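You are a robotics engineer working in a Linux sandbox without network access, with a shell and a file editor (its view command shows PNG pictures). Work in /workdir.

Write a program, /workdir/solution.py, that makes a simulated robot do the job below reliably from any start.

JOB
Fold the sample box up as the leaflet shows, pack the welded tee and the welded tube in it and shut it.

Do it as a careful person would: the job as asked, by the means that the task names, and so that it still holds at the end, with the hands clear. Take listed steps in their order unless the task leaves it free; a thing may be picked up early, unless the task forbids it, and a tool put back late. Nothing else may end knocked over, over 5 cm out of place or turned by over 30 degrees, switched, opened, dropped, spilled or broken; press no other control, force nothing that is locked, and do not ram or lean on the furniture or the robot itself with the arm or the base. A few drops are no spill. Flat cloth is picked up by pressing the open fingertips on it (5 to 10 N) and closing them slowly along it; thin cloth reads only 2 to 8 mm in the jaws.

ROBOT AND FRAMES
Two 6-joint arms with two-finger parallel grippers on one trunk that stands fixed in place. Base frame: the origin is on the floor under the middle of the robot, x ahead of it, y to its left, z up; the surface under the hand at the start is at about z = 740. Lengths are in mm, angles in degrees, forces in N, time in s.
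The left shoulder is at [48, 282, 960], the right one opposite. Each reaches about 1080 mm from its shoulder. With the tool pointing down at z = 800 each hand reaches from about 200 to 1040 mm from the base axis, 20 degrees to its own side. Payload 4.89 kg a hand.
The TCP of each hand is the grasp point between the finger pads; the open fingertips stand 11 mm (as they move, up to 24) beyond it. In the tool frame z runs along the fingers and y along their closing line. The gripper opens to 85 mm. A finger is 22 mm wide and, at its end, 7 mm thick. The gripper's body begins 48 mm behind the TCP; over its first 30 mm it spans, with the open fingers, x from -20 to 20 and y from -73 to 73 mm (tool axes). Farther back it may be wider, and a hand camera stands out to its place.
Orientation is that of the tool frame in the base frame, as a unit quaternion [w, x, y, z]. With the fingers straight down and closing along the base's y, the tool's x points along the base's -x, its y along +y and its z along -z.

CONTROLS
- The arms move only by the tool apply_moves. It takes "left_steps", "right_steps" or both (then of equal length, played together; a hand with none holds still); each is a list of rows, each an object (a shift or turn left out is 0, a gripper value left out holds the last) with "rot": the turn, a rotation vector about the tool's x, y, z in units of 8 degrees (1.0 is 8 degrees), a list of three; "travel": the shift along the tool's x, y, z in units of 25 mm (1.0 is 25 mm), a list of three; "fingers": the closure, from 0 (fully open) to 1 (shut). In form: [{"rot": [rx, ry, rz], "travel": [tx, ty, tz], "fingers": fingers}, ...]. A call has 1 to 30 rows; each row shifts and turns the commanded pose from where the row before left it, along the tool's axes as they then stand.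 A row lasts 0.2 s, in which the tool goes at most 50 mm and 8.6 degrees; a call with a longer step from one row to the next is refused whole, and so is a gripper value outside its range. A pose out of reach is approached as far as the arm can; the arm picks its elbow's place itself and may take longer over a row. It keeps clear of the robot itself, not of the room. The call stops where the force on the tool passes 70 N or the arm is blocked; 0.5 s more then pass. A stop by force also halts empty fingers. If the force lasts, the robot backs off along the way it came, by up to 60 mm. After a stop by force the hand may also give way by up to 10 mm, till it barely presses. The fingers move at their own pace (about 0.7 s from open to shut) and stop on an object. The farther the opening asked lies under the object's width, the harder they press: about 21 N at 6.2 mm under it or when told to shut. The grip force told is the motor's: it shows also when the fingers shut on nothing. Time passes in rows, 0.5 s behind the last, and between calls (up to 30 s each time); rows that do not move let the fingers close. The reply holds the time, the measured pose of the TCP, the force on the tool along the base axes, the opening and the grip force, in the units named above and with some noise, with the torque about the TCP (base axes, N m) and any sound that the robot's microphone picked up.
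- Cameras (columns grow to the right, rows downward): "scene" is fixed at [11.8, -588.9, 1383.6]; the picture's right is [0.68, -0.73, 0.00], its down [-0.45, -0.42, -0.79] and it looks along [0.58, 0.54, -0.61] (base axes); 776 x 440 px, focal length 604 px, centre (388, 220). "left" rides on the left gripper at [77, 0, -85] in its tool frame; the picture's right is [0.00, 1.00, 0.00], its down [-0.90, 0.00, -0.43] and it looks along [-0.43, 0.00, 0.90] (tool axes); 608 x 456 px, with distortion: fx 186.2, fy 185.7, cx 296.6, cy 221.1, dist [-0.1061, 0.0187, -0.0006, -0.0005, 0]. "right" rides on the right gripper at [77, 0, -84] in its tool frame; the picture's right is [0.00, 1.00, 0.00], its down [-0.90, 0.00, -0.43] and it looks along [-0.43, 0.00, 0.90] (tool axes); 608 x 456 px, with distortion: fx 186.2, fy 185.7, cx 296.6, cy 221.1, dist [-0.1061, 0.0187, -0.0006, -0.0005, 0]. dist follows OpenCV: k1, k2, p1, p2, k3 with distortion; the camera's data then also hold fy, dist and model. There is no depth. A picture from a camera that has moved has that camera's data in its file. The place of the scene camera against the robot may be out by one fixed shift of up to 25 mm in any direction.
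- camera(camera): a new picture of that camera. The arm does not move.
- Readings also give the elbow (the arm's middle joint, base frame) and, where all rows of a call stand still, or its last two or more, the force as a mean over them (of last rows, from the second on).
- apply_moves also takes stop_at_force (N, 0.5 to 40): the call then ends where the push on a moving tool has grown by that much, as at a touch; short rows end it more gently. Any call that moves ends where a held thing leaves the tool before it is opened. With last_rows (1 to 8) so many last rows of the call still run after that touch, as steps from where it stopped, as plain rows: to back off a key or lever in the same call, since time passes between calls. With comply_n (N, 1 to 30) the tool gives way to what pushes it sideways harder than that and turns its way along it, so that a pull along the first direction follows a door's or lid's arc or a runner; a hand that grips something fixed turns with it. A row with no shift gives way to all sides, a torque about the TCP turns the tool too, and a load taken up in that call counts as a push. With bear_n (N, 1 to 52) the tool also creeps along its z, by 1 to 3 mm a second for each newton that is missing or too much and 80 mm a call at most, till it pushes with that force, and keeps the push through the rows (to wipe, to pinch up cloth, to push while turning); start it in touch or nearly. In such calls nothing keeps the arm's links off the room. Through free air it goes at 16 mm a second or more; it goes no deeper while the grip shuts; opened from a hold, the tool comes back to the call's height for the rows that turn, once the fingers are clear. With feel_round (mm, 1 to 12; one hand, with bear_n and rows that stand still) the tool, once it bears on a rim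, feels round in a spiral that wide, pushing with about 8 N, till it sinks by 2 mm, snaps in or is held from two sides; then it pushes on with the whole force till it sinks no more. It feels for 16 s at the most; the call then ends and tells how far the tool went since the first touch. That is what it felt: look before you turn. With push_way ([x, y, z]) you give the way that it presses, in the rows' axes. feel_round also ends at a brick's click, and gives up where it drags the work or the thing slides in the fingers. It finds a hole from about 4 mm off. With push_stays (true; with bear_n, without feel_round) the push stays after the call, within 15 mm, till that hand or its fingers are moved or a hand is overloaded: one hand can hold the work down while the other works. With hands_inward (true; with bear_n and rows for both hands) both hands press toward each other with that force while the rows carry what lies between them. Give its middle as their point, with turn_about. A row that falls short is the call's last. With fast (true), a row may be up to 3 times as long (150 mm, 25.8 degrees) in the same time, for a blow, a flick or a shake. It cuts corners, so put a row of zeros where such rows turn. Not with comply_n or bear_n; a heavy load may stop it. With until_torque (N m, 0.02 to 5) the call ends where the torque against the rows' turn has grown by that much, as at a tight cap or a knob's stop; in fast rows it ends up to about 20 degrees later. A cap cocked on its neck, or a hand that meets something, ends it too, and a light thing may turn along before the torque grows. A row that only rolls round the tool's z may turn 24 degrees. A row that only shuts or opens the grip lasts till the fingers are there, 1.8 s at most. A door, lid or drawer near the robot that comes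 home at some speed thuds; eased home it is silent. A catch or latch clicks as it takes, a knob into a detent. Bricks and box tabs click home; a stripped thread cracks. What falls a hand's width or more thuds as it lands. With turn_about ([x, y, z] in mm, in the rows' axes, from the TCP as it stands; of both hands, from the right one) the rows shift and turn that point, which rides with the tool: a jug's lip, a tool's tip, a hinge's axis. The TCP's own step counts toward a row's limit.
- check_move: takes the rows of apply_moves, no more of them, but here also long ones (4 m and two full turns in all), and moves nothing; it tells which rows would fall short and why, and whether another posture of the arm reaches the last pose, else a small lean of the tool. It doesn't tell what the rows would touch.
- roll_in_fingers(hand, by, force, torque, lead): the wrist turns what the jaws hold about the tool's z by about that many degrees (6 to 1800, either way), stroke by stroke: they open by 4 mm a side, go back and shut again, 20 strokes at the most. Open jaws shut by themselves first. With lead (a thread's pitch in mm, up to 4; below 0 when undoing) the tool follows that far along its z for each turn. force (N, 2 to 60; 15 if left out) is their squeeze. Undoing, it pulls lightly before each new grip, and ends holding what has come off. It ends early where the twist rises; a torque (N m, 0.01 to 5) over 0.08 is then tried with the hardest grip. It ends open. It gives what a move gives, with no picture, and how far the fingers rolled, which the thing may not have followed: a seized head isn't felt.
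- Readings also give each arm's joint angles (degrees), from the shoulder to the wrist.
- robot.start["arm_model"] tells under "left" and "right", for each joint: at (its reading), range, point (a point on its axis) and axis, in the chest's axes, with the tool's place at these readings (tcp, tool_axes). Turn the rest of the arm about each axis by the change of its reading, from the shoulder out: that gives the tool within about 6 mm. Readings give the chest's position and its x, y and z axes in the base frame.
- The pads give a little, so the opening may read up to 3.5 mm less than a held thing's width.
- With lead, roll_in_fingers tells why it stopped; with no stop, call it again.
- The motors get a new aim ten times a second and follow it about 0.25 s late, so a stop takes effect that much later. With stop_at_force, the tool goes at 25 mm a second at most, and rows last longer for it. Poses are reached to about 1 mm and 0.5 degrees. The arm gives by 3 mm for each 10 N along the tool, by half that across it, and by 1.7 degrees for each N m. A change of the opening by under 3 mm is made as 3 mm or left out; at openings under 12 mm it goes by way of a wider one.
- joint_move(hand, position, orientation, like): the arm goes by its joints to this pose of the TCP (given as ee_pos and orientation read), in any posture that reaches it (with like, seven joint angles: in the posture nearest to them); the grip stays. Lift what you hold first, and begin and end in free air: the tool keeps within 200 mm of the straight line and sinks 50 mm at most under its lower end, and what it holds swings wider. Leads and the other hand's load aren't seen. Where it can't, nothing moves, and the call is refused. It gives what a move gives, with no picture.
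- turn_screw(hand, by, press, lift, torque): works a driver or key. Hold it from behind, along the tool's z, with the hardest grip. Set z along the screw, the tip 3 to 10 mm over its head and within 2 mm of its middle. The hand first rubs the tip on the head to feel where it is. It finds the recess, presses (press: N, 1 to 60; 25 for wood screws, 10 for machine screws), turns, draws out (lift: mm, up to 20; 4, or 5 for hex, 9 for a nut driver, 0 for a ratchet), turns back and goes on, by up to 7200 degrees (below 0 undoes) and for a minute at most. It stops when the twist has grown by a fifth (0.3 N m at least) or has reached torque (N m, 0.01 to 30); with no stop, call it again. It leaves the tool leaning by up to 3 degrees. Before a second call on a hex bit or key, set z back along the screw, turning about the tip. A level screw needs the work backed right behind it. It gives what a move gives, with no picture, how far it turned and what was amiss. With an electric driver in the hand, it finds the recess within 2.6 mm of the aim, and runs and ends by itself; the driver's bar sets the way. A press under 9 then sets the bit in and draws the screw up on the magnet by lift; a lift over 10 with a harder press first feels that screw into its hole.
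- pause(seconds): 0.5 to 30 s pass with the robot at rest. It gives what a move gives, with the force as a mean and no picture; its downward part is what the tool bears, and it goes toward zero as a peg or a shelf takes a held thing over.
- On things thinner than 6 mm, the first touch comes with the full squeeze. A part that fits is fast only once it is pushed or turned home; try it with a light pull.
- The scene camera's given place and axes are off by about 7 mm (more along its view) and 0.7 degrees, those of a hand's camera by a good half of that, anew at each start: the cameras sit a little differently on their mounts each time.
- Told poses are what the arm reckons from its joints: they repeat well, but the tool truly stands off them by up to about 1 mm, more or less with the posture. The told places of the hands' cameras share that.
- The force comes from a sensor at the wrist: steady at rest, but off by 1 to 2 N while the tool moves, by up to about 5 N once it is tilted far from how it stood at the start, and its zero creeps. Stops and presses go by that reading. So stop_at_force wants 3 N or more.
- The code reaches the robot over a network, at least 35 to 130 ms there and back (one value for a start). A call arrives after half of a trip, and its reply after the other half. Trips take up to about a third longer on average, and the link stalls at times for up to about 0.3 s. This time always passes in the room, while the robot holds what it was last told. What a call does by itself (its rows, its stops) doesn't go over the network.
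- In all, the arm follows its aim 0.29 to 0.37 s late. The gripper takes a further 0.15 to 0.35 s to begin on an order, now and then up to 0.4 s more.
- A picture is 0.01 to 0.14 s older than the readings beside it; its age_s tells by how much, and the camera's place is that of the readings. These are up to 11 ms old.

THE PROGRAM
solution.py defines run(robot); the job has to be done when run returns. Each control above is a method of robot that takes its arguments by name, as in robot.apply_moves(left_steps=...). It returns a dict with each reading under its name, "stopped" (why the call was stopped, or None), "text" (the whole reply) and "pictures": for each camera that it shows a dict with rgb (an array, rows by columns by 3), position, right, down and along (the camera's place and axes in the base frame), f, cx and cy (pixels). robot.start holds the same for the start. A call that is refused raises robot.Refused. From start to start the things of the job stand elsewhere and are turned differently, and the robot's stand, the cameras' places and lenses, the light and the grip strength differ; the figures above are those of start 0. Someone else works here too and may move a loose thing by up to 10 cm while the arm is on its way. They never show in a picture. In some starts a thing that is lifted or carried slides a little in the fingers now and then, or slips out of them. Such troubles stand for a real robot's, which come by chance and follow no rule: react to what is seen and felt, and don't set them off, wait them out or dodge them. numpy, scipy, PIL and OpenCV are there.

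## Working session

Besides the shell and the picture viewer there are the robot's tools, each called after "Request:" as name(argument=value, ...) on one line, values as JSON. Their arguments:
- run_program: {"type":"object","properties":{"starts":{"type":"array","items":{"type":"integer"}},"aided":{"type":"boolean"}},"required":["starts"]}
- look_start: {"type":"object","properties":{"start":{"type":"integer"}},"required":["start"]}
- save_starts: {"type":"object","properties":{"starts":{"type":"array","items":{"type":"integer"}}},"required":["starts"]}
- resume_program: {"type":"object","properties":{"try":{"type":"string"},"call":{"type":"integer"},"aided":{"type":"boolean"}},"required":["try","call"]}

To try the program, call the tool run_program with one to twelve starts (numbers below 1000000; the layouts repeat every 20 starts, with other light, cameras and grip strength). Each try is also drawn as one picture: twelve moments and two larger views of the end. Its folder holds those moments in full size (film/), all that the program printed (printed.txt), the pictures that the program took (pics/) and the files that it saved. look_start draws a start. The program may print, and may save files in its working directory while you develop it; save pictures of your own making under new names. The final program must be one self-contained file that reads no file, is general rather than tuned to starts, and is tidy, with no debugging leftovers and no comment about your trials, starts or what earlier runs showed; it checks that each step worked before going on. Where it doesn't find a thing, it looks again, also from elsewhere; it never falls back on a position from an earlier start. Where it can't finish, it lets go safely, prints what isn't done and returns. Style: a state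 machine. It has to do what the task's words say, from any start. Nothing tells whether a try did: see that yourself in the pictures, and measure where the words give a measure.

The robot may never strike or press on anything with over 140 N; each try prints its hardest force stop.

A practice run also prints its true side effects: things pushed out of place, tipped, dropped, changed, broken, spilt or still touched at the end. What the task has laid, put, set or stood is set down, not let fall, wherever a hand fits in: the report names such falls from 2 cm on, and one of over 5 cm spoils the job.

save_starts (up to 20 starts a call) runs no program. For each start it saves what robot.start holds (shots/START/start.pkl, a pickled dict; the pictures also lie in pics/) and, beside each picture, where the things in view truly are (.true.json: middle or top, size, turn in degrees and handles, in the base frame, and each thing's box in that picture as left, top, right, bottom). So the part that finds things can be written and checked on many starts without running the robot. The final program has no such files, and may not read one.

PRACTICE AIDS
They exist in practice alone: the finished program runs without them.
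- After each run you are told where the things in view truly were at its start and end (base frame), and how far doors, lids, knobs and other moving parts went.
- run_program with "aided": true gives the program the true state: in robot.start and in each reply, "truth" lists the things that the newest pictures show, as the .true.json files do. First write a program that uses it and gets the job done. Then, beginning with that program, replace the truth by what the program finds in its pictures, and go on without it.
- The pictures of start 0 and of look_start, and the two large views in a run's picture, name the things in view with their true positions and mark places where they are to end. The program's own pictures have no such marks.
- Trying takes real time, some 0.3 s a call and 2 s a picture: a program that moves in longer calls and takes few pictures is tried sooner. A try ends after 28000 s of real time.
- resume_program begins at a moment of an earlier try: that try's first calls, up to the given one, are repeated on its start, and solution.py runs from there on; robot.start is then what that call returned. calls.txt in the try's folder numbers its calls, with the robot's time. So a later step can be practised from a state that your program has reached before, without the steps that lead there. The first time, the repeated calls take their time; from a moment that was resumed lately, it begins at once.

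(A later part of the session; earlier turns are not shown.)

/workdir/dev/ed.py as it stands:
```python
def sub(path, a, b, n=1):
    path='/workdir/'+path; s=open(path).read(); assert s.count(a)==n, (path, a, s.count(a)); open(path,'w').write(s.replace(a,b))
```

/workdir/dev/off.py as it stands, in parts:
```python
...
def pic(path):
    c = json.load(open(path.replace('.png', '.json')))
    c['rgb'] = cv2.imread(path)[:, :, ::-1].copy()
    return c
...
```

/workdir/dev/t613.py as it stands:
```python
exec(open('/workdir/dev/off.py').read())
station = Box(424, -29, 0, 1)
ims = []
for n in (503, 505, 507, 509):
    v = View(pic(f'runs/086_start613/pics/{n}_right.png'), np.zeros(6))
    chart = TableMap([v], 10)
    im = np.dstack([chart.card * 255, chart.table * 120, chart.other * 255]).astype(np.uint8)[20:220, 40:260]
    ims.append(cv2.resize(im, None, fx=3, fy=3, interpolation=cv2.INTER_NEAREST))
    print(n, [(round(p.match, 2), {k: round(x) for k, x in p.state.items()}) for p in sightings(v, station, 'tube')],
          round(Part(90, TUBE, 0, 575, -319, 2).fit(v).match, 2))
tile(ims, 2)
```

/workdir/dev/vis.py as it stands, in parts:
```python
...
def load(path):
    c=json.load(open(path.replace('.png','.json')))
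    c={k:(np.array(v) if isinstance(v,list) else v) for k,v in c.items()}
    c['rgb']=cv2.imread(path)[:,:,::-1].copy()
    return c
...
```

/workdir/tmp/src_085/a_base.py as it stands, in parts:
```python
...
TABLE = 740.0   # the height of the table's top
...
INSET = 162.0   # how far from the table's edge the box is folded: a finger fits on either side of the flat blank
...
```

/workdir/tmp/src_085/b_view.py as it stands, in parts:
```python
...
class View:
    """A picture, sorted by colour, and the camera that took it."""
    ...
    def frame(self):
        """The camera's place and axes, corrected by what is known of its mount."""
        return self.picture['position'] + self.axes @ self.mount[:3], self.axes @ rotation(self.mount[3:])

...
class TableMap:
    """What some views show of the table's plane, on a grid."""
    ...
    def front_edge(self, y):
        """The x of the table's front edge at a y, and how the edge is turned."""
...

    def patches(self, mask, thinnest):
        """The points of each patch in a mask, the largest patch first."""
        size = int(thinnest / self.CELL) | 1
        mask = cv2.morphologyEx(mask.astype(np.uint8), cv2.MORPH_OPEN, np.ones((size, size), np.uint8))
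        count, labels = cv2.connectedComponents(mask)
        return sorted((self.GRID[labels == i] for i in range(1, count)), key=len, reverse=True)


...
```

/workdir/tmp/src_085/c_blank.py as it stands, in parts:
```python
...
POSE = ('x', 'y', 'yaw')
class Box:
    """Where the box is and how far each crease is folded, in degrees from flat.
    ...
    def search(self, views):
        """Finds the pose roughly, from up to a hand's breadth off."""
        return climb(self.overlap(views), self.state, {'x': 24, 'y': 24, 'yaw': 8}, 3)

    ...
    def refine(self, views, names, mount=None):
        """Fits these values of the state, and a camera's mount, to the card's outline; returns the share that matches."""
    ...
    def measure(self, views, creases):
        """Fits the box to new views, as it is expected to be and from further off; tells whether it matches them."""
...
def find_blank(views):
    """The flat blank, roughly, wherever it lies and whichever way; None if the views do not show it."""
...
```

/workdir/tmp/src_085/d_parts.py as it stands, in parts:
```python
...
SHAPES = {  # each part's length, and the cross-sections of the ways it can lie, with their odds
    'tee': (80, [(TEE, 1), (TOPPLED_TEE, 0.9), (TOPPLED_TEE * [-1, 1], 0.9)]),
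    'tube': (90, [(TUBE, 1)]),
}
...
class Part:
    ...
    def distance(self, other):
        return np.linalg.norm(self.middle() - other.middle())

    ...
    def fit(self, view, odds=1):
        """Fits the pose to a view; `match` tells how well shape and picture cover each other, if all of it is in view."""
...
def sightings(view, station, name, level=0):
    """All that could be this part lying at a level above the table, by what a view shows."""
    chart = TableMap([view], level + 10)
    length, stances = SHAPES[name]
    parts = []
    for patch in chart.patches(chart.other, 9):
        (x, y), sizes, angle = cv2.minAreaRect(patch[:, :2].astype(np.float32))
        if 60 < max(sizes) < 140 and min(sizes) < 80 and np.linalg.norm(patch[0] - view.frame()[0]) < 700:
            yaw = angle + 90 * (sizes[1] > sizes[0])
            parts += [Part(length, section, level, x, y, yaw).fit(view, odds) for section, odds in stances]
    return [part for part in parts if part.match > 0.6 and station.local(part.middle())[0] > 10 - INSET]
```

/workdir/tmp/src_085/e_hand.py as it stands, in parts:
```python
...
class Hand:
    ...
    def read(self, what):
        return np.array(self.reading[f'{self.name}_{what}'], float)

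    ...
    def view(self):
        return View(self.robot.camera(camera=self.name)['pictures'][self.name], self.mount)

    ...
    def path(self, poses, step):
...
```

View /workdir/tmp/m.png

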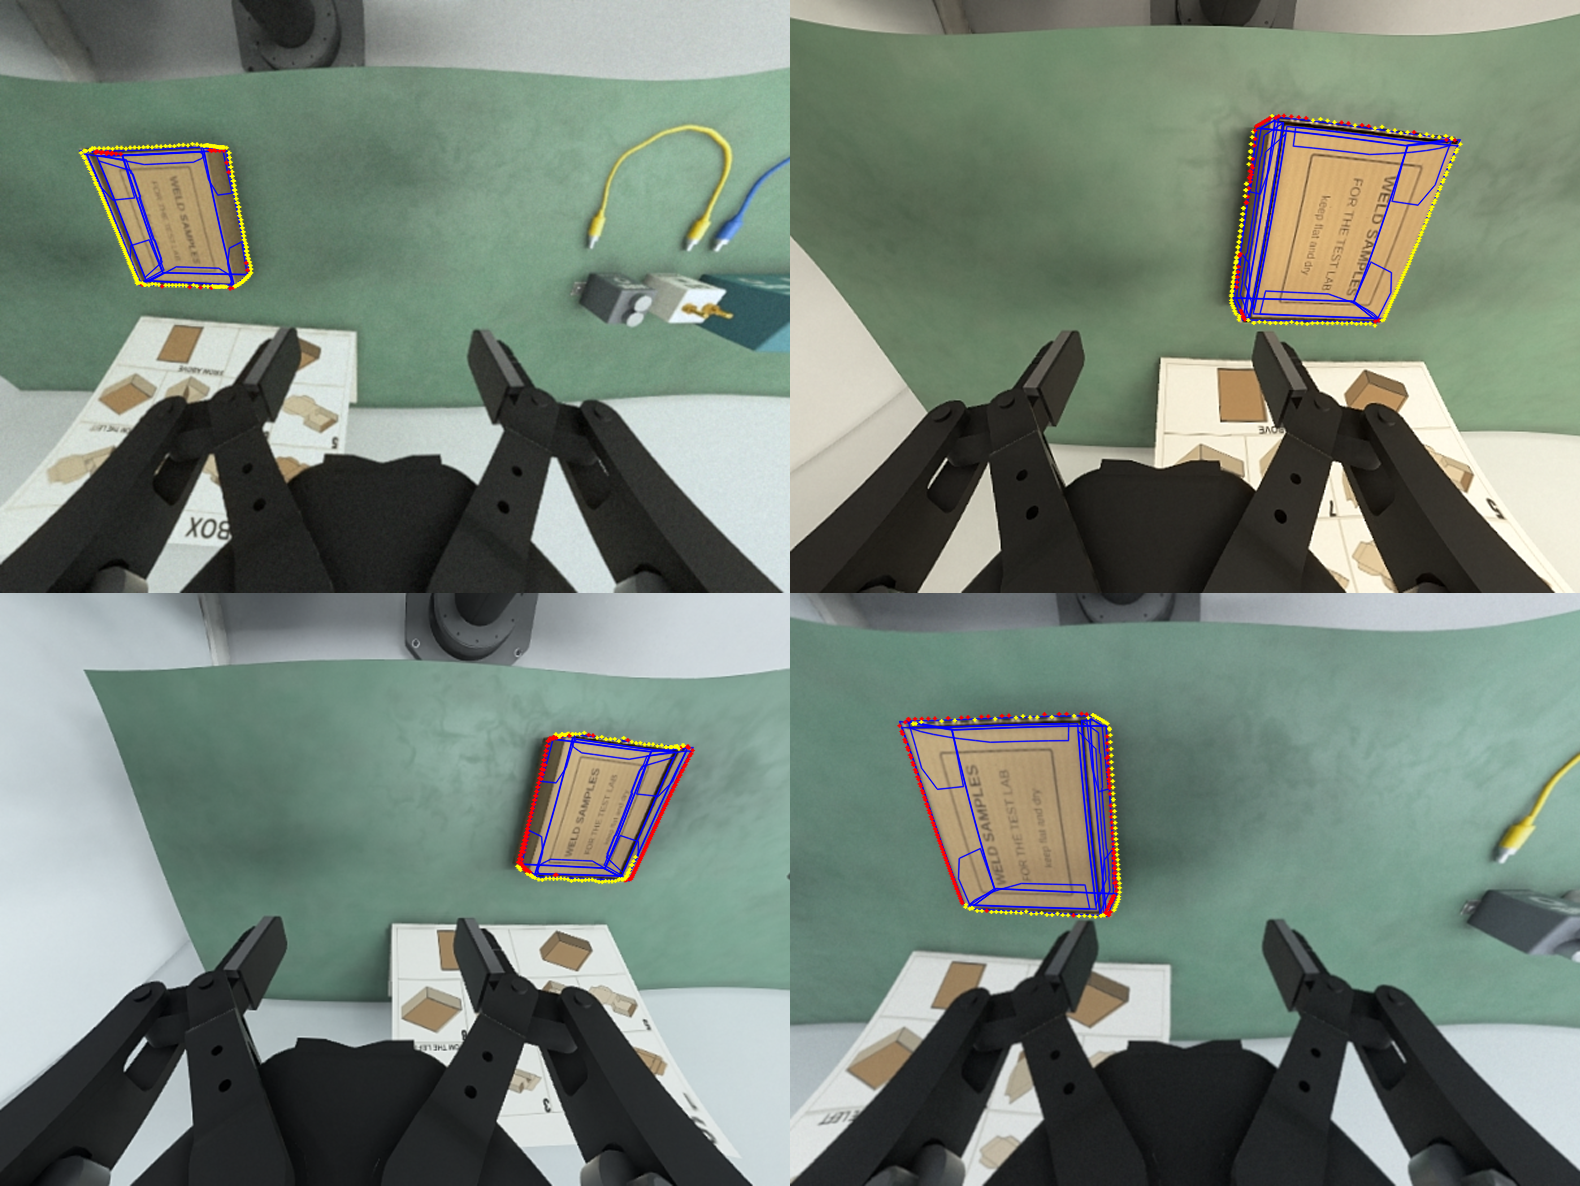

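```bash
cd /workdir; cp -r src tmp/src_before_leaflet; PYTHONPATH=dev python3 - <<'E'
from ed import sub
sub('src/b_view.py', '''    def patches(self, mask, thinnest):''', '''    def bulky(self):
        """The cells of all that hides the table and is too broad for a part, such as the leaflet."""
        disc = cv2.getStructuringElement(cv2.MORPH_ELLIPSE, (23, 23))
        return cv2.morphologyEx((~self.table).astype(np.uint8), cv2.MORPH_OPEN, disc) > 0

    def patches(self, mask, thinnest):''')
sub('src/d_parts.py', '''    """All that could be this part lying at a level above the table, by what a view shows."""
    chart = TableMap([view], level + 10)
    length, stances = SHAPES[name]
    parts = []
    for patch in chart.patches(chart.other, 9):
        (x, y), sizes, angle = cv2.minAreaRect(patch[:, :2].astype(np.float32))
        if 60 < max(sizes) < 140 and min(sizes) < 80 and np.linalg.norm(patch[0] - view.frame()[0]) < 700:
''', '''    """All that could be this part lying at a level above the table, by itself or against something, in a view."""
    chart = TableMap([view], level + 10)
    length, stances = SHAPES[name]
    patches = chart.patches(chart.other, 9) + chart.patches(chart.other & ~chart.bulky(), 9)
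    parts = []
    for (x, y), sizes, angle in {cv2.minAreaRect(patch[:, :2].astype(np.float32)) for patch in patches}:
        if 60 < max(sizes) < 140 and min(sizes) < 80 and np.linalg.norm([x, y, TABLE] - view.frame()[0]) < 700:
''')
E
python3 dev/t613.py
cat > dev/tfp.py <<'E'
"""New sightings that the changed detector adds, over old pictures."""
exec(open('/workdir/dev/off.py').read())
O = {}
for f in sorted(glob.glob('/workdir/tmp/src_before_leaflet/*.py')):
    exec(compile(open(f).read(), f, 'exec'), O)
station = Box(424, 0, 0, 1)
out = []
for run in sys.argv[2:]:
  for f in sorted(glob.glob(f'runs/{run}/pics/*.png')):
    if 'scene' in f: continue
    p = pic(f)
    v = View(p, np.zeros(6))
    for name in SHAPES:
        new = sightings(v, station, name)
        old = O['sightings'](v, station, name)
        for part in new:
            if not any(part.distance(o) < 12 and o.match > part.match - 0.03 for o in old):
                out.append((f, name, float(part.match), dict(part.state), part.toppled))
pickle.dump(out, open(sys.argv[1], 'wb'))
E
(time python3 dev/tfp.py tmp/fp1.pkl '085_start60*' ) 2>&1 | grep real & (python3 dev/tfp.py tmp/fp2.pkl '086_start61*'); wait
python3 - <<'E'
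import pickle
a = pickle.load(open('/workdir/tmp/fp1.pkl','rb')) + pickle.load(open('/workdir/tmp/fp2.pkl','rb'))
print(len(a))
for f, n, m, s, t in sorted(a, key=lambda r: -r[2]):
    if '613' not in f: print(f[5:], n, round(m, 2), {k: round(x) for k, x in s.items()}, t)
E
```

```text
503 [(np.float64(0.68), {'x': 513, 'y': -436, 'yaw': 188}), (np.float64(0.8), {'x': 582, 'y': -316, 'yaw': 182})] 0.8
505 [(np.float64(0.78), {'x': 578, 'y': -315, 'yaw': 182})] 0.78
507 [(np.float64(0.77), {'x': 583, 'y': -315, 'yaw': 4}), (np.float64(0.75), {'x': 510, 'y': -430, 'yaw': 182})] 0.77
509 [(np.float64(0.8), {'x': 580, 'y': -314, 'yaw': 182}), (np.float64(0.69), {'x': 516, 'y': -440, 'yaw': 184})] 0.76
Still running in the background as job /tmp/bash_jobs.1000/67284cc066aa (pid 13518).
```

```bash
cat /tmp/bash_jobs.1000/67284cc066aa/stdout | head -120; cat /tmp/bash_jobs.1000/67284cc066aa/stderr
```

```text
503 [(np.float64(0.68), {'x': 513, 'y': -436, 'yaw': 188}), (np.float64(0.8), {'x': 582, 'y': -316, 'yaw': 182})] 0.8
505 [(np.float64(0.78), {'x': 578, 'y': -315, 'yaw': 182})] 0.78
507 [(np.float64(0.77), {'x': 583, 'y': -315, 'yaw': 4}), (np.float64(0.75), {'x': 510, 'y': -430, 'yaw': 182})] 0.77
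509 [(np.float64(0.8), {'x': 580, 'y': -314, 'yaw': 182}), (np.float64(0.69), {'x': 516, 'y': -440, 'yaw': 184})] 0.76
real	17m34.855s
329
086_start619/pics/349_left.png tee 0.89 {'x': 578, 'y': -280, 'yaw': 50} False
086_start619/pics/012_left.png tube 0.81 {'x': 520, 'y': 448, 'yaw': 121} False
086_start619/pics/349_left.png tee 0.78 {'x': 578, 'y': -276, 'yaw': 48} True
086_start619/pics/259_left.png tee 0.78 {'x': 578, 'y': -281, 'yaw': 50} False
086_start619/pics/241_left.png tee 0.77 {'x': 578, 'y': -280, 'yaw': 48} False
085_start602/pics/299_left.png tube 0.76 {'x': 593, 'y': -285, 'yaw': 161} False
085_start602/pics/199_left.png tee 0.75 {'x': 594, 'y': -292, 'yaw': 160} False
085_start602/pics/309_left.png tube 0.75 {'x': 589, 'y': -282, 'yaw': 160} False
085_start602/pics/309_left.png tee 0.75 {'x': 594, 'y': -293, 'yaw': 164} False
086_start619/pics/250_left.png tee 0.75 {'x': 577, 'y': -281, 'yaw': 48} False
086_start619/pics/250_left.png tube 0.75 {'x': 569, 'y': -279, 'yaw': 47} False
085_start602/pics/299_left.png tee 0.75 {'x': 593, 'y': -292, 'yaw': 162} False
085_start602/pics/189_left.png tee 0.75 {'x': 594, 'y': -292, 'yaw': 163} False
085_start600/pics/324_left.png tube 0.74 {'x': 402, 'y': -168, 'yaw': 87} False
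085_start600/pics/313_left.png tube 0.74 {'x': 401, 'y': -167, 'yaw': 86} False
085_start602/pics/209_left.png tee 0.74 {'x': 594, 'y': -292, 'yaw': 163} False
085_start607/pics/374_left.png tube 0.74 {'x': 454, 'y': -190, 'yaw': 90} False
085_start602/pics/199_left.png tube 0.74 {'x': 592, 'y': -284, 'yaw': 160} False
086_start619/pics/146_right.png tee 0.73 {'x': 570, 'y': -276, 'yaw': 51} False
085_start602/pics/209_left.png tube 0.73 {'x': 594, 'y': -285, 'yaw': 162} False
085_start604/pics/312_left.png tube 0.73 {'x': 506, 'y': -150, 'yaw': 88} False
086_start619/pics/279_right.png tee 0.73 {'x': 570, 'y': -275, 'yaw': 50} False
085_start606/pics/306_left.png tube 0.73 {'x': 404, 'y': -177, 'yaw': 89} False
086_start619/pics/116_right.png tee 0.73 {'x': 570, 'y': -276, 'yaw': 51} False
085_start602/pics/189_left.png tube 0.73 {'x': 591, 'y': -283, 'yaw': 161} False
085_start602/pics/145_left.png tee 0.73 {'x': 593, 'y': -292, 'yaw': 164} False
085_start604/pics/324_left.png tube 0.73 {'x': 506, 'y': -152, 'yaw': 91} False
085_start602/pics/135_left.png tee 0.72 {'x': 593, 'y': -293, 'yaw': 160} False
086_start619/pics/085_right.png tee 0.72 {'x': 570, 'y': -277, 'yaw': 49} False
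085_start606/pics/294_left.png tube 0.72 {'x': 403, 'y': -174, 'yaw': 88} False
085_start609/pics/351_left.png tube 0.72 {'x': 462, 'y': -166, 'yaw': 88} False
086_start619/pics/349_left.png tube 0.72 {'x': 570, 'y': -276, 'yaw': 52} False
086_start619/pics/380_right.png tee 0.72 {'x': 569, 'y': -276, 'yaw': 50} False
085_start602/pics/135_left.png tube 0.72 {'x': 601, 'y': -287, 'yaw': 160} False
086_start619/pics/072_right.png tee 0.72 {'x': 570, 'y': -275, 'yaw': 51} False
086_start619/pics/205_right.png tee 0.72 {'x': 570, 'y': -276, 'yaw': 50} False
086_start618/pics/329_left.png tube 0.71 {'x': 356, 'y': -130, 'yaw': 89} False
086_start619/pics/415_right.png tee 0.71 {'x': 571, 'y': -274, 'yaw': 50} False
086_start619/pics/344_right.png tee 0.71 {'x': 570, 'y': -276, 'yaw': 49} False
086_start619/pics/447_right.png tee 0.71 {'x': 571, 'y': -277, 'yaw': 49} False
086_start619/pics/193_right.png tee 0.71 {'x': 572, 'y': -276, 'yaw': 48} False
086_start619/pics/445_right.png tee 0.71 {'x': 570, 'y': -277, 'yaw': 49} False
086_start616/pics/327_left.png tube 0.71 {'x': 364, 'y': -136, 'yaw': 91} False
086_start619/pics/259_left.png tube 0.71 {'x': 565, 'y': -283, 'yaw': 50} False
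086_start619/pics/134_right.png tee 0.71 {'x': 570, 'y': -276, 'yaw': 53} False
086_start619/pics/269_right.png tee 0.7 {'x': 570, 'y': -276, 'yaw': 48} False
085_start607/pics/362_left.png tube 0.7 {'x': 456, 'y': -190, 'yaw': 93} False
086_start611/pics/015_left.png tee 0.7 {'x': 537, 'y': -233, 'yaw': 149} False
085_start602/pics/122_left.png tee 0.7 {'x': 591, 'y': -292, 'yaw': 162} False
086_start619/pics/339_right.png tee 0.7 {'x': 571, 'y': -277, 'yaw': 50} False
086_start619/pics/264_right.png tee 0.7 {'x': 570, 'y': -276, 'yaw': 51} False
086_start619/pics/241_left.png tube 0.7 {'x': 563, 'y': -282, 'yaw': 46} False
086_start619/pics/236_right.png tee 0.69 {'x': 572, 'y': -277, 'yaw': 53} False
086_start619/pics/158_right.png tee 0.69 {'x': 571, 'y': -276, 'yaw': 54} False
085_start602/pics/299_left.png tee 0.69 {'x': 592, 'y': -290, 'yaw': 164} True
086_start619/pics/288_right.png tee 0.69 {'x': 572, 'y': -275, 'yaw': 52} False
085_start602/pics/199_left.png tee 0.69 {'x': 595, 'y': -291, 'yaw': 164} True
086_start612/pics/030_right.png tee 0.69 {'x': 718, 'y': -264, 'yaw': 133} False
086_start619/pics/468_right.png tee 0.69 {'x': 571, 'y': -276, 'yaw': 55} False
085_start608/pics/018_left.png tee 0.69 {'x': 582, 'y': 342, 'yaw': 21} False
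085_start602/pics/209_left.png tee 0.69 {'x': 597, 'y': -292, 'yaw': 166} True
086_start619/pics/359_left.png tube 0.68 {'x': 354, 'y': -140, 'yaw': 90} False
086_start619/pics/012_left.png tee 0.68 {'x': 532, 'y': 445, 'yaw': 125} False
086_start619/pics/413_right.png tee 0.68 {'x': 573, 'y': -276, 'yaw': 57} False
086_start614/pics/334_right.png tee 0.68 {'x': 508, 'y': 173, 'yaw': 88} False
085_start602/pics/189_left.png tee 0.68 {'x': 593, 'y': -292, 'yaw': 163} True
086_start619/pics/047_left.png tube 0.67 {'x': 673, 'y': 343, 'yaw': 181} False
085_start602/pics/122_left.png tube 0.67 {'x': 581, 'y': -282, 'yaw': 165} False
086_start619/pics/259_left.png tee 0.67 {'x': 577, 'y': -275, 'yaw': 46} True
086_start619/pics/349_left.png tube 0.67 {'x': 353, 'y': -140, 'yaw': 88} False
086_start612/pics/312_left.png tee 0.67 {'x': 663, 'y': 703, 'yaw': 215} False
085_start604/pics/084_right.png tube 0.67 {'x': 756, 'y': -308, 'yaw': 166} False
086_start616/pics/031_right.png tee 0.67 {'x': 414, 'y': -179, 'yaw': 184} True
086_start617/pics/107_right.png tube 0.67 {'x': 669, 'y': -356, 'yaw': 170} False
085_start604/pics/163_right.png tube 0.67 {'x': 756, 'y': -307, 'yaw': 166} False
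085_start601/pics/070_right.png tube 0.67 {'x': 654, 'y': -145, 'yaw': 14} False
085_start600/pics/165_right.png tube 0.67 {'x': 652, 'y': -315, 'yaw': 168} False
086_start619/pics/085_right.png tube 0.67 {'x': 566, 'y': -269, 'yaw': 47} False
086_start619/pics/241_left.png tee 0.66 {'x': 574, 'y': -277, 'yaw': 47} True
086_start619/pics/447_right.png tube 0.66 {'x': 565, 'y': -269, 'yaw': 54} False
086_start619/pics/158_right.png tube 0.66 {'x': 565, 'y': -267, 'yaw': 49} False
086_start619/pics/380_right.png tube 0.66 {'x': 562, 'y': -271, 'yaw': 47} False
085_start604/pics/411_right.png tube 0.66 {'x': 758, 'y': -311, 'yaw': 165} False
085_start602/pics/135_left.png tube 0.66 {'x': 612, 'y': 298, 'yaw': 13} False
086_start619/pics/344_right.png tube 0.66 {'x': 564, 'y': -268, 'yaw': 47} False
086_start619/pics/288_right.png tube 0.66 {'x': 565, 'y': -267, 'yaw': 49} False
086_start619/pics/193_right.png tube 0.66 {'x': 563, 'y': -270, 'yaw': 50} False
085_start602/pics/145_left.png tee 0.66 {'x': 593, 'y': -292, 'yaw': 164} True
086_start619/pics/415_right.png tube 0.65 {'x': 563, 'y': -270, 'yaw': 53} False
086_start614/pics/422_left.png tube 0.65 {'x': 711, 'y': 643, 'yaw': 47} False
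086_start619/pics/339_right.png tube 0.65 {'x': 565, 'y': -268, 'yaw': 52} False
085_start602/pics/135_left.png tee 0.65 {'x': 592, 'y': -291, 'yaw': 164} True
086_start619/pics/264_right.png tube 0.65 {'x': 565, 'y': -267, 'yaw': 51} False
086_start619/pics/413_right.png tube 0.65 {'x': 563, 'y': -270, 'yaw': 54} False
086_start619/pics/279_right.png tube 0.65 {'x': 563, 'y': -273, 'yaw': 54} False
085_start601/pics/012_left.png tube 0.65 {'x': 681, 'y': 382, 'yaw': 15} False
086_start619/pics/269_right.png tube 0.65 {'x': 564, 'y': -271, 'yaw': 52} False
085_start604/pics/347_right.png tube 0.65 {'x': 760, 'y': -309, 'yaw': 166} False
085_start602/pics/145_left.png tube 0.65 {'x': 576, 'y': -280, 'yaw': 168} False
086_start611/pics/211_left.png tee 0.65 {'x': 759, 'y': 309, 'yaw': 41} False
085_start604/pics/432_right.png tube 0.65 {'x': 761, 'y': -312, 'yaw': 165} False
086_start617/pics/026_right.png tube 0.65 {'x': 677, 'y': -255, 'yaw': 168} False
086_start614/pics/322_right.png tee 0.65 {'x': 507, 'y': 174, 'yaw': 83} False
085_start604/pics/115_right.png tube 0.65 {'x': 758, 'y': -309, 'yaw': 165} False
085_start600/pics/040_right.png tube 0.64 {'x': 651, 'y': -319, 'yaw': 170} False
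086_start619/pics/072_right.png tube 0.64 {'x': 567, 'y': -268, 'yaw': 55} False
085_start601/pics/440_right.png tube 0.64 {'x': 562, 'y': -385, 'yaw': 164} False
085_start601/pics/066_right.png tee 0.64 {'x': 651, 'y': -292, 'yaw': 150} False
086_start619/pics/468_right.png tube 0.64 {'x': 564, 'y': -268, 'yaw': 53} False
085_start601/pics/268_right.png tube 0.64 {'x': 654, 'y': -288, 'yaw': 165} False
086_start619/pics/250_left.png tee 0.64 {'x': 573, 'y': -279, 'yaw': 48} True
085_start601/pics/204_right.png tube 0.64 {'x': 654, 'y': -288, 'yaw': 166} False
085_start601/pics/121_right.png tube 0.64 {'x': 654, 'y': -288, 'yaw': 165} False
085_start604/pics/263_right.png tube 0.64 {'x': 758, 'y': -309, 'yaw': 166} False
```

```bash
cd /workdir; PYTHONPATH=dev python3 - <<'E'
from ed import sub
sub('src/d_parts.py', '''    patches = chart.patches(chart.other, 9) + chart.patches(chart.other & ~chart.bulky(), 9)
    parts = []
    for (x, y), sizes, angle in {cv2.minAreaRect(patch[:, :2].astype(np.float32)) for patch in patches}:
''', '''    trust = {cv2.minAreaRect(patch[:, :2].astype(np.float32)): weight
             for weight, mask in ((0.92, chart.other & ~chart.bulky()), (1, chart.other)) for patch in chart.patches(mask, 9)}
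    parts = []
    for ((x, y), sizes, angle), weight in trust.items():
''')
sub('src/d_parts.py', '.fit(view, odds) for section', '.fit(view, weight * odds) for section')
E
python3 dev/t613.py; cat dev/dbg.py; cat dev/b.sh; ls -d runs/*start*13 ; ls runs/*start*13/at_*.pkl | tail -20; sed -n 425,450p runs/086_start613/calls.txt
```

```text
503 [(np.float64(0.68), {'x': 513, 'y': -436, 'yaw': 188}), (np.float64(0.74), {'x': 582, 'y': -316, 'yaw': 182})] 0.8
505 [(np.float64(0.72), {'x': 578, 'y': -315, 'yaw': 182})] 0.78
507 [(np.float64(0.75), {'x': 510, 'y': -430, 'yaw': 182}), (np.float64(0.71), {'x': 583, 'y': -315, 'yaw': 4})] 0.77
509 [(np.float64(0.69), {'x': 516, 'y': -440, 'yaw': 184}), (np.float64(0.73), {'x': 580, 'y': -314, 'yaw': 182})] 0.76


# ---------------------------------------------------------------- development aids
import os, time, pickle, json
LOG = open('log.txt', 'w')
def log(*a):
    print(*a, file=LOG); LOG.flush()
SHORT = {'left side': 'LS', 'right side': 'RS', 'front wall': 'FW', 'back wall': 'BW', 'wall top': 'top', 'inner wall': 'in', 'lid': 'lid', 'lid flap': 'flap',
         'left lid wing': 'LW', 'right lid wing': 'RW', 'left front ear': 'lfe', 'right front ear': 'rfe', 'left back ear': 'lbe', 'right back ear': 'rbe'}
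class D:
    n = 0; T = {}; quiet = False; frame = None; shown = {}; off = {}
def fmt(v): return ' '.join('%.0f' % x for x in v)
def truth_line(r):
    T = {t['name'].replace('sample box ', ''): t for t in r.get('truth') or []}
    D.T.update(T)
    out = []
    for n, t in sorted(T.items()):
        if n in SHORT and abs(t['now'] - D.shown.get(n, 0)) > 1.5:
            out.append('%s=%.0f' % (SHORT[n], t['now'])); D.shown[n] = t['now']
        elif n in ('sample box', 'welded tee', 'welded tube'):
            v = '%s@%d,%d,%d/%d/%d' % ({'sample box': ''}.get(n, n[7:]), *t['centre'], t['yaw'], t['tilt'])
            if D.shown.get(n) != v: out.append(v); D.shown[n] = v
    return ' '.join(out)
class Spy:
    def __init__(self, robot):
        self._r = robot; self.start = robot.start; self.Refused = robot.Refused
        log('start', truth_line(robot.start))
    def __getattr__(self, name):
        f = getattr(self._r, name)
        def call(**kw):
            r = f(**kw); D.n += 1
            keep = dict(D.shown); s = truth_line(r)
            if name == 'apply_moves':
                extra = [l[:60] for l in r['text'].split('\n') if not l.startswith(('left', 'right', 't:', 'chest', 'hardest', 'stops so'))]
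                h = 'left' if 'left_steps' in kw else 'right'; o = 'left' if h == 'right' else 'right'
                p = np.array(r[h + '_ee_pos']); R = Rotation.from_quat(np.roll(r[h + '_orientation'], -1)).as_matrix()
                p = p + R @ [0, 0, finger_reach(r[h + '_gripper_width'])]
                F, G = np.array(r[h + '_wrist_force']), np.array(r[o + '_wrist_force'])
                if D.frame is not None:
                    C, A = D.frame(); p = A.T @ (p - C); F = A.T @ F; G = A.T @ G
                if not D.quiet or extra:
                    log('#%d %.0fs %s tip %s F %s w%.0f oF %s | %s %s' % (D.n, r['t'], h[0], fmt(p), fmt(F), r[h + '_gripper_width'], fmt(G), s, extra or ''))
                else: D.shown = keep
            elif name == 'camera':
                if s: log('#%d cam %s | %s' % (D.n, kw['camera'], s))
            elif name != 'check_move':
                log('#%d %s | %s' % (D.n, name, s))
            return r
        return call
#!/bin/bash
# b.sh            -> tidy solution; b.sh dbg ['python line'] -> with the spy
cd /workdir; cat src/*.py > solution.py
if [ -n "$1" ]; then echo -e "\n$2" >> solution.py; cat dev/spy.py >> solution.py; fi
python3 -m py_compile solution.py
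runs/046_start13
runs/052_start213
runs/054_start213
runs/063_start213
runs/067_start413
runs/068_start413
runs/071_start413
runs/086_start613
runs/046_start13/at_0.pkl
runs/046_start13/at_29.pkl
runs/054_start213/at_0.pkl
runs/054_start213/at_162.pkl
runs/054_start213/at_226.pkl
runs/054_start213/at_251.pkl
runs/054_start213/at_280.pkl
runs/054_start213/at_30.pkl
runs/054_start213/at_301.pkl
runs/054_start213/at_327.pkl
runs/054_start213/at_365.pkl
runs/054_start213/at_427.pkl
runs/054_start213/at_447.pkl
runs/054_start213/at_480.pkl
runs/054_start213/at_49.pkl
runs/054_start213/at_507.pkl
425 1032.0 s apply_moves
426 1032.1 s camera
427 1032.2 s camera
428 1033.6 s camera
429 1033.7 s camera
430 1037.3 s apply_moves
431 1037.4 s camera
432 1039.0 s apply_moves
433 1041.9 s apply_moves
434 1042.0 s camera
435 1043.2 s pause
436 1044.3 s pause
437 1046.4 s apply_moves
438 1047.9 s apply_moves
439 1050.0 s apply_moves
440 1052.3 s apply_moves
441 1055.2 s apply_moves
442 1057.7 s apply_moves
443 1057.8 s camera
444 1057.9 s camera
445 1061.6 s apply_moves
446 1061.7 s camera
447 1064.0 s apply_moves
448 1064.1 s camera
449 1066.6 s apply_moves
450 1066.7 s camera
```

```bash
cd /workdir; cat dev/spy.py; cat > dev/t613b.py <<'E'
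exec(open('/workdir/dev/off.py').read())
import os
run = 'runs/086_start613/pics/'
print(sorted(os.path.basename(f) for f in glob.glob(run + '0[0-5]*.png')))
job = pickle.load(open('runs/054_start213/at_427.pkl', 'rb')) if 0 else None
E
python3 dev/t613b.py; grep -n "^==\|state" runs/054_start213/brief.txt | head -20
```

```text
# ---------------------------------------------------------------- development aids
import sys, os, time, pickle, json, traceback
LOG = open('log.txt', 'w'); BRIEF = open('brief.txt', 'w')
def log(*a):
    print(*a, file=LOG); LOG.flush()
def brief(*a):
    log(*a); print(*a, file=BRIEF); BRIEF.flush()
MINE = {'left side': 'side-', 'right side': 'side+', 'front wall': 'front', 'back wall': 'back', 'wall top': 'top', 'inner wall': 'inner', 'lid': 'lid', 'lid flap': 'flap',
        'left lid wing': 'wing-', 'right lid wing': 'wing+', 'left front ear': 'front ear-', 'right front ear': 'front ear+', 'left back ear': 'back ear-', 'right back ear': 'back ear+'}
def short(n): return n.replace('front ear', 'fe').replace('back ear', 'be')
class D:
    n = int(os.environ.get('N0', 0)); T = {}; shown = {}; job = None; looks = []; t = 0; last = {}; qs = []
def wrap(a, period=360): return (a + period / 2) % period - period / 2
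def fmt(v): return ' '.join('%.0f' % x for x in v)
def true_state():
    if 'sample box' not in D.T: return {}
    t = D.T['sample box']; flip = abs(t['yaw']) > 90
    s = {'x': t['centre'][0], 'y': t['centre'][1], 'yaw': wrap(t['yaw'], 180)}
    for n, m in MINE.items():
        if n in D.T: s[m.translate(str.maketrans('+-', '-+')) if flip else m] = D.T[n]['now']
    return s
def truth_line(r):
    T = {t['name'].replace('sample box ', ''): t for t in r.get('truth') or []}
    D.T.update(T); out = []
    for n, v in true_state().items():
        if n in PANELS and abs(v - D.shown.get(n, 0)) > 1.5: out.append('%s=%.0f' % (short(n), v)); D.shown[n] = v
    for n in ('sample box', 'welded tee', 'welded tube'):
        if n in T:
            t = T[n]; v = '%s@%d,%d,%d/%d/%d' % ({'sample box': ''}.get(n, n[7:]), *t['centre'], t['yaw'], t['tilt'])
            if D.shown.get(n) != v: out.append(v); D.shown[n] = v
    return ' '.join(out)
class Spy:
    def __init__(self, robot):
        self._r = robot; self.start = robot.start; self.Refused = robot.Refused
        brief('start', truth_line(robot.start))
    def __getattr__(self, name):
        f = getattr(self._r, name)
        def call(**kw):
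            r = f(**kw); D.n += 1; s = truth_line(r)
            if name == 'apply_moves':
                D.t = r['t']
                extra = [l[:70] for l in r['text'].split('\n') if not l.startswith(('left', 'right', 't:', 'chest', 'hardest', 'stops so'))]
                h = 'left' if 'left_steps' in kw else 'right'; o = 'left' if h == 'right' else 'right'
                p = np.array(r[h + '_ee_pos']); R = Rotation.from_quat(np.roll(r[h + '_orientation'], -1)).as_matrix()
                p = p + R @ [0, 0, finger_reach(r[h + '_gripper_width'])]
                F, G = np.array(r[h + '_wrist_force']), np.array(r[o + '_wrist_force'])
                if D.job and D.job.box:
                    b = D.job.box; p = b.local(p); F = F @ b.axes(); G = G @ b.axes()
                who = [x.name for x in traceback.extract_stack()[:-1] if x.filename == traceback.extract_stack()[-1].filename and x.name not in ('play', 'move', 'run', 'wrapped', 'tidy_run')][-2:]
                odd = [e for e in extra if 'stop_at_force' not in kw and 'bear_n' not in kw and 'held' not in e or 'heard' in e or 'held' in e and 'release' not in who or 'reach' in e] or np.linalg.norm(F) > 55
                (brief if odd else log)('#%d %.0fs %s %s tip %s F %s w%.0f oF %s | %s %s' % (D.n, r['t'], '.'.join(who), h[0], fmt(p), fmt(F), r[h + '_gripper_width'], fmt(G), s, extra or ''))
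            elif name == 'camera':
                for p in r['pictures'].values(): p['n'] = D.n; p['name'] = kw['camera']
                if s: log('#%d cam %s | %s' % (D.n, kw['camera'], s))
            else:
                log('#%d %s | %s' % (D.n, name, s))
            return r
        return call
def spy_on(cls, name, before=None, after=None):
    f = getattr(cls, name)
    def wrapped(self, *a, **k):
        c = before(self, *a) if before else None
        r = f(self, *a, **k)
        if after: after(self, r, c, *a)
        return r
    setattr(cls, name, wrapped)
def after_refine(box, q, c, *a): D.q = q; D.qs.append(q)
def after_measure(box, ok, before, views, creases, *a):
    T = true_state(); s = box.state
    D.looks.append(dict(pics=[(v.picture['n'], (v.picture['name'], list(v.picture['position']), v.picture['age_s']), v.mount.copy()) for v in views], before=before, after=dict(s), truth=T, creases=creases, ok=ok, side=box.lid_side, held=bool(D.job.holder)))
    pickle.dump(D.looks, open('looks.pkl', 'wb'))
    err = ' '.join('%s%+.1f' % (k, s[k] - T[k]) for k in ('x', 'y', 'yaw') if T)
    ang = ' '.join('%s=%.0f%s' % (short(k), s[k], '(%.0f)' % T[k] if k in T else '') for k in PANELS
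                   if k in creases or 'ear' not in k and abs(s[k] - T.get(k, s[k])) > 7)
    brief('#%d %.0fs look %s q%.2f%s %s,%s/%.1f %s %s' % (D.n, D.t, ''.join('F' if v.picture['name'] == D.job.front.name else 'B' for v in views), max(D.qs), '' if ok else ' FAIL', round(s['x']), round(s['y']), s['yaw'], err, ang))
def before_measure(box, *a):
    D.qs = []; return dict(box.state)
def after_part(job, p, c, hand, name, *a):
    p = job.parts[name]
    t = D.T.get('welded ' + name)
    brief('#%d part %s m%.2f L%d %s%s' % (D.n, name, p.match, p.level, fmt(p.state.values()), ' err ' + fmt([p.state['x'] - t['centre'][0], p.state['y'] - t['centre'][1], wrap(p.state['yaw'] - t['yaw'], 180)]) if t else ''))
def before_state(name):
    def f(job):
        D.job = job; brief('== %s #%d %.0fs' % (name, D.n, D.t))
        keep = {k: v for k, v in job.__dict__.items() if k in ('box', 'station', 'parts', 'unsure', 'fallen')}
        plain = lambda v: {k: plain(x) for k, x in v.items()} if isinstance(v, dict) else ('obj', type(v).__name__, v.__dict__) if hasattr(v, '__dict__') else v
        pickle.dump(dict(state=name, keep=plain(keep), holder=job.holder and job.holder.name, hands={h.name: (h.p, h.R, h.mount) for h in (job.left, job.right)}), open('at_%d.pkl' % D.n, 'wb'))
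        D.visits = getattr(D, 'visits', []) + [name]
        if name in globals().get('STOP', ()) or D.visits.count(name) > globals().get('LIMIT', 9): raise SystemExit
    return f
def restore(job, path):
    d = pickle.load(open(path, 'rb')); D.n = int(path.split('_')[-1][:-4])
    def back(v):
        if isinstance(v, dict): return {k: back(x) for k, x in v.items()}
        if isinstance(v, tuple) and v[0] == 'obj':
            o = globals()[v[1]].__new__(globals()[v[1]]); o.__dict__.update({'level': 0, 'toppled': False} if v[1] == 'Part' else {}); o.__dict__.update(v[2]); return o
        return v
    job.__dict__.update(back(d['keep']))
    for h in (job.left, job.right): h.p, h.R, h.mount = d['hands'][h.name]
    job.front, job.back = (job.left, job.right)[::-job.box.lid_side]; job.holder = d['holder'] and getattr(job, d['holder'])
    if globals().get('OTHER_TRY'):
        for h in (job.left, job.right): h.p, h.R = h.measured()
        D.job = job; job.look(job.front)
    return d['state']
spy_on(Box, 'refine', None, after_refine)
spy_on(Part, 'fit', lambda p, *a: dict(p.state), lambda p, r, c, view, *a: a or brief('#%d pregrip m%.2f moved %s' % (D.n, p.match, fmt(np.subtract(list(p.state.values()), list(c.values()))))))
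spy_on(Box, 'measure', before_measure, after_measure)
spy_on(Job, 'find_part', None, after_part)
for _n in ('survey', 'clear', 'sides', 'back_ears', 'front_ears', 'front_wall', 'inner_wall', 'back_wall', 'wings', 'flap', 'pack', 'shut', 'check'):
    if hasattr(Job, _n): spy_on(Job, _n, before_state(_n))
spy_on(Job, 'survey', None, lambda job, *a: brief('station', fmt([job.station.state[k] for k in ('x', 'y')]), '%.1f' % job.station.state['yaw'], 'q%.2f' % D.q, job.left.mount.round(1), job.right.mount.round(1)))
_init = Trouble.__init__
def _noted(self, *a):
    _init(self, *a); brief('#%d TROUBLE %s' % (D.n, a[0]))
Trouble.__init__ = _noted
if globals().get('RESUME'):
    Job.survey = lambda job: restore(job, RESUME)
tidy_run = run
def run(robot):
    try:
        tidy_run(Spy(robot))
    except SystemExit:
        pass
    except Exception:
        brief(traceback.format_exc()[-500:] if not isinstance(sys.exc_info()[1], Trouble) else 'gave up')
    brief('end #%d %.0fs' % (D.n, D.t), ' '.join('%s=%.0f' % (short(k), v) for k, v in true_state().items()))
if globals().get('DROPS'):
    _carry = Job.carry
    def carry(job, hand, name, route):
        if not DROPS or DROPS[0][0] != name: return _carry(job, hand, name, route)
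        _, y, *dz = DROPS.pop(0)
        path = hand.path(route, 16); fine = hand.path(route, 2)
        k = next(i for i, (p, R) in enumerate(path) if job.box.local(p)[1] > y)
        last = next((p, R) for p, R in fine if job.box.local(p)[1] > y)
        hand.play(path[:k] + [last] + [(last[0] - UP * d, last[1]) for d in dz])
        job.parts[name].state.update(x=hand.p[0], y=hand.p[1])
        hand.carrying = False; w = hand.opening(); hand.grip(w + 10); hand.pause(1)
        hand.robot.camera(camera=hand.name)
        job.fallen.add(name)
        raise Trouble('DROPPED %s at %d' % (name, y))
    Job.carry = carry
def skip_once(name):
    f = globals()[name]
    def g(*a):
        globals()[name] = f; brief('SKIPPED', name)
    globals()[name] = g
for _n in globals().get('SKIP', ()): skip_once(_n)
if globals().get('NOSEAT'):
    _seat = seat_front
    def seat_front(hand, box):
        globals()['seat_front'] = _seat
        raise Trouble('NOSEAT clicks %d' % hand.clicks)
if globals().get('WEAK'):
    _bear = Hand.bear
    def bear(hand, force, way, *a, **k):
        if WEAK and traceback.extract_stack()[-2].name == 'seat_front':
            WEAK.pop(); return
        _bear(hand, force, way, *a, **k)
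    Hand.bear = bear
['000_left.png', '000_right.png', '000_scene.png', '006_left.png', '007_right.png', '008_scene.png', '013_left.png', '015_left.png', '018_left.png', '020_left.png', '023_left.png', '025_right.png', '028_right.png', '030_right.png', '033_right.png', '036_right.png', '039_right.png', '043_right.png', '046_right.png', '050_right.png']
2:== survey #0 0s
4:== clear #30 44s
10:== clear #49 86s
26:== sides #162 296s
36:== back_ears #226 480s
41:== front_ears #251 551s
47:== front_wall #280 626s
50:== inner_wall #301 677s
54:== back_wall #327 750s
59:== wings #365 861s
66:== flap #427 1027s
69:== pack #447 1073s
78:== pack #480 1133s
87:== shut #507 1177s
```

```bash
cd /workdir; cat > dev/t613b.py <<'E'
exec(open('/workdir/dev/off.py').read())
run = 'runs/086_start613/pics/'
mounts = {'left': np.zeros(6), 'right': np.zeros(6)}
V = lambda f: View(pic(run + f + '.png'), mounts.get(f[4:], np.zeros(6)))
box = find_blank([V('006_left'), V('007_right'), V('008_scene')])
for h, ns in (('left', ('013', '015', '018', '020')), ('right', ('025', '028', '030', '033'))):
    vs = [V(f'{n}_{h}') for n in ns]; box.search(vs); print(box.refine(vs, POSE, mounts[h]), mounts[h].round(1))
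edge, yaw = TableMap([V('013_left'), V('020_left'), V('023_left'), V('025_right'), V('033_right'), V('036_right')]).front_edge(-30)
station = Box(edge + INSET, np.clip(box.state['y'], -30, 0), yaw, 1); print(station.state['x'], station.state['y'], yaw, box.lid_side)
d = pickle.load(open('runs/054_start213/at_447.pkl', 'rb'))
b = d['keep']['box'][2]; print(d['keep'].keys(), d['keep']['unsure'])
box.state = dict(b['state']); box.state.update(x=424, y=-29, yaw=0)
print(box.measure([V('484_left'), V('485_right')], ('back', 'lid', 'flap')), {k: round(v) for k, v in box.state.items()})
parts = {n: max(sightings(V('488_right'), station, n), key=lambda p: p.match) for n in SHAPES}
print({n: (p.match, p.state) for n, p in parts.items()})
plain = lambda v: {k: plain(x) for k, x in v.items()} if isinstance(v, dict) else ('obj', type(v).__name__, v.__dict__) if hasattr(v, '__dict__') else v
d['keep'] = plain(dict(box=box, station=station, parts=parts, unsure=('flap', 'back', 'lid'), fallen=set()))
d['hands'] = {h: (*d['hands'][h][:2], mounts[h]) for h in mounts}; d['holder'] = None
pickle.dump(d, open('tmp/at_442.pkl', 'wb'))
E
python3 dev/t613b.py && dev/b.sh dbg "LIMIT=4; OTHER_TRY=1; RESUME='/workdir/tmp/at_442.pkl'"
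```

```text
0.9920739762219286 [ 2.1 -1.  -2.  -0.1  0.1 -0.3]
0.9854881266490765 [-2.  -3.4 -2.7 -0.1 -0.3  0.1]
417.9197734752762 -30.0 -0.05223822189634016 1
dict_keys(['box', 'station', 'unsure', 'parts']) ('flap', 'back', 'lid')
True {'floor': 0, 'front': 90, 'top': 88, 'inner': 92, 'back': 42, 'lid': 28, 'flap': 56, 'side+': 90, 'front ear+': 90, 'back ear+': 84, 'wing+': 103, 'side-': 90, 'front ear-': 90, 'back ear-': 82, 'wing-': 103, 'x': 424, 'y': -29, 'yaw': -1}
{'tee': (np.float64(0.9933811362382791), {'x': np.float64(510.5), 'y': np.float64(-440.0), 'yaw': 180.0}), 'tube': (np.float64(0.9371633752244165), {'x': np.float64(547.0), 'y': np.float64(-383.0), 'yaw': np.float64(178.0)})}
```

Request:
resume_program(try="086_start613", call=442, aided=true)

```text
start 613: the program ran to its end; ended at 1233 s after 92 calls; force stops 0; side effects: none; picture: runs/087_start613/film.png
truly, at the start (base frame, mm): sample box middle [442.0, -124.0, 741.0], turned 21.0 degrees; welded tee middle [348.0, -379.0, 750.0], turned 144.0 degrees; sample box inside top [441.0, -123.0, 743.0], turned 21.0 degrees; welded tube middle [345.0, 311.0, 750.0], turned -29.0 degrees; leaflet middle [716.0, -146.0, 873.0], turned -87.0 degrees; sample box right lid wing middle [464.0, 110.0, 741.0], turned to 0.0 degrees (shut 90.0, open 0.0); sample box inner wall middle [501.0, -275.0, 741.0], turned to 0.0 degrees (shut 90.0, open 0.0); sample box right back ear middle [512.0, 16.0, 741.0], turned to 0.0 degrees (shut 90.0, open 0.0); sample box right front ear middle [589.0, -182.0, 741.0], turned to -0.0 degrees (shut 90.0, open 0.0); sample box wall top middle [491.0, -249.0, 741.0], turned to -0.0 degrees (shut 90.0, open 0.0); sample box front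 wall middle [481.0, -223.0, 741.0], turned to -0.0 degrees (shut 90.0, open 0.0); sample box lid middle [367.0, 69.0, 741.0], turned to 0.0 degrees (shut 90.0, open 0.0); sample box right side middle [550.0, -82.0, 741.0], turned to 0.0 degrees (shut 90.0, open 0.0); sample box back wall middle [403.0, -25.0, 741.0], turned to -0.0 degrees (shut 90.0, open 0.0); sample box lid flap middle [332.0, 159.0, 741.0], turned to 0.0 degrees (shut 90.0, open 0.0); sample box left front ear middle [373.0, -267.0, 741.0], turned to -0.0 degrees (shut 90.0, open 0.0)
truly, at the end (base frame, mm): sample box inside top [424.0, -28.0, 743.0], turned -1.0 degrees; sample box wall top middle [422.0, -108.0, 791.0], turned to 87.0 degrees (shut 90.0, open 0.0); sample box front wall middle [422.0, -112.0, 766.0], turned to 89.4 degrees (shut 90.0, open 0.0); sample box inner wall middle [422.0, -104.0, 767.0], turned to 92.2 degrees (shut 90.0, open 0.0); sample box lid flap middle [422.0, -100.0, 765.0], turned to 85.5 degrees (shut 90.0, open 0.0); sample box lid middle [424.0, -23.0, 788.0], turned to 94.3 degrees (shut 90.0, open 0.0); sample box right side middle [515.0, -32.0, 766.0], turned to 89.6 degrees (shut 90.0, open 0.0); sample box left lid wing middle [341.0, -24.0, 769.0], turned to 102.5 degrees (shut 90.0, open 0.0); sample box left side middle [332.0, -28.0, 766.0], turned to 89.6 degrees (shut 90.0, open 0.0); leaflet middle [716.0, -146.0, 873.0], turned -87.0 degrees; sample box back wall middle [425.0, 53.0, 766.0], turned to 87.6 degrees (shut 90.0, open 0.0); yellow plug middle [443.0, 576.0, 748.0], turned -90.0 degrees
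truly, parts that move: sample box right lid wing turns from 90 (shut) to 0 (open) degrees: 0 at the start, 0 to 172 on the way, 102.5 at the end; sample box inner wall turns from 90 (shut) to 0 (open) degrees: 0 at the start, -4 to 109.4 on the way, 92.2 at the end; sample box right back ear turns from 90 (shut) to 0 (open) degrees: 0 at the start, -68.1 to 157.6 on the way, 89.4 at the end; sample box right front ear turns from 90 (shut) to 0 (open) degrees: -0 at the start, -68.1 to 157.9 on the way, 89.6 at the end; sample box wall top turns from 90 (shut) to 0 (open) degrees: -0 at the start, -0 to 98.4 on the way, 87 at the end; sample box front wall turns from 90 (shut) to 0 (open) degrees: -0 at the start, -0.2 to 90.8 on the way, 89.4 at the end; sample box lid turns from 90 (shut) to 0 (open) degrees: 0 at the start, -0.3 to 94.3 on the way, 94.3 at the end; sample box right side turns from 90 (shut) to 0 (open) degrees: 0 at the start, 0 to 157.5 on the way, 89.6 at the end
Could not pack the tee and the tube: the right hand was stopped (stopped in row 13 (right hand): the held thing left the tool; the commanded pose is now the measured one).
The box is folded, packed and shut.
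```

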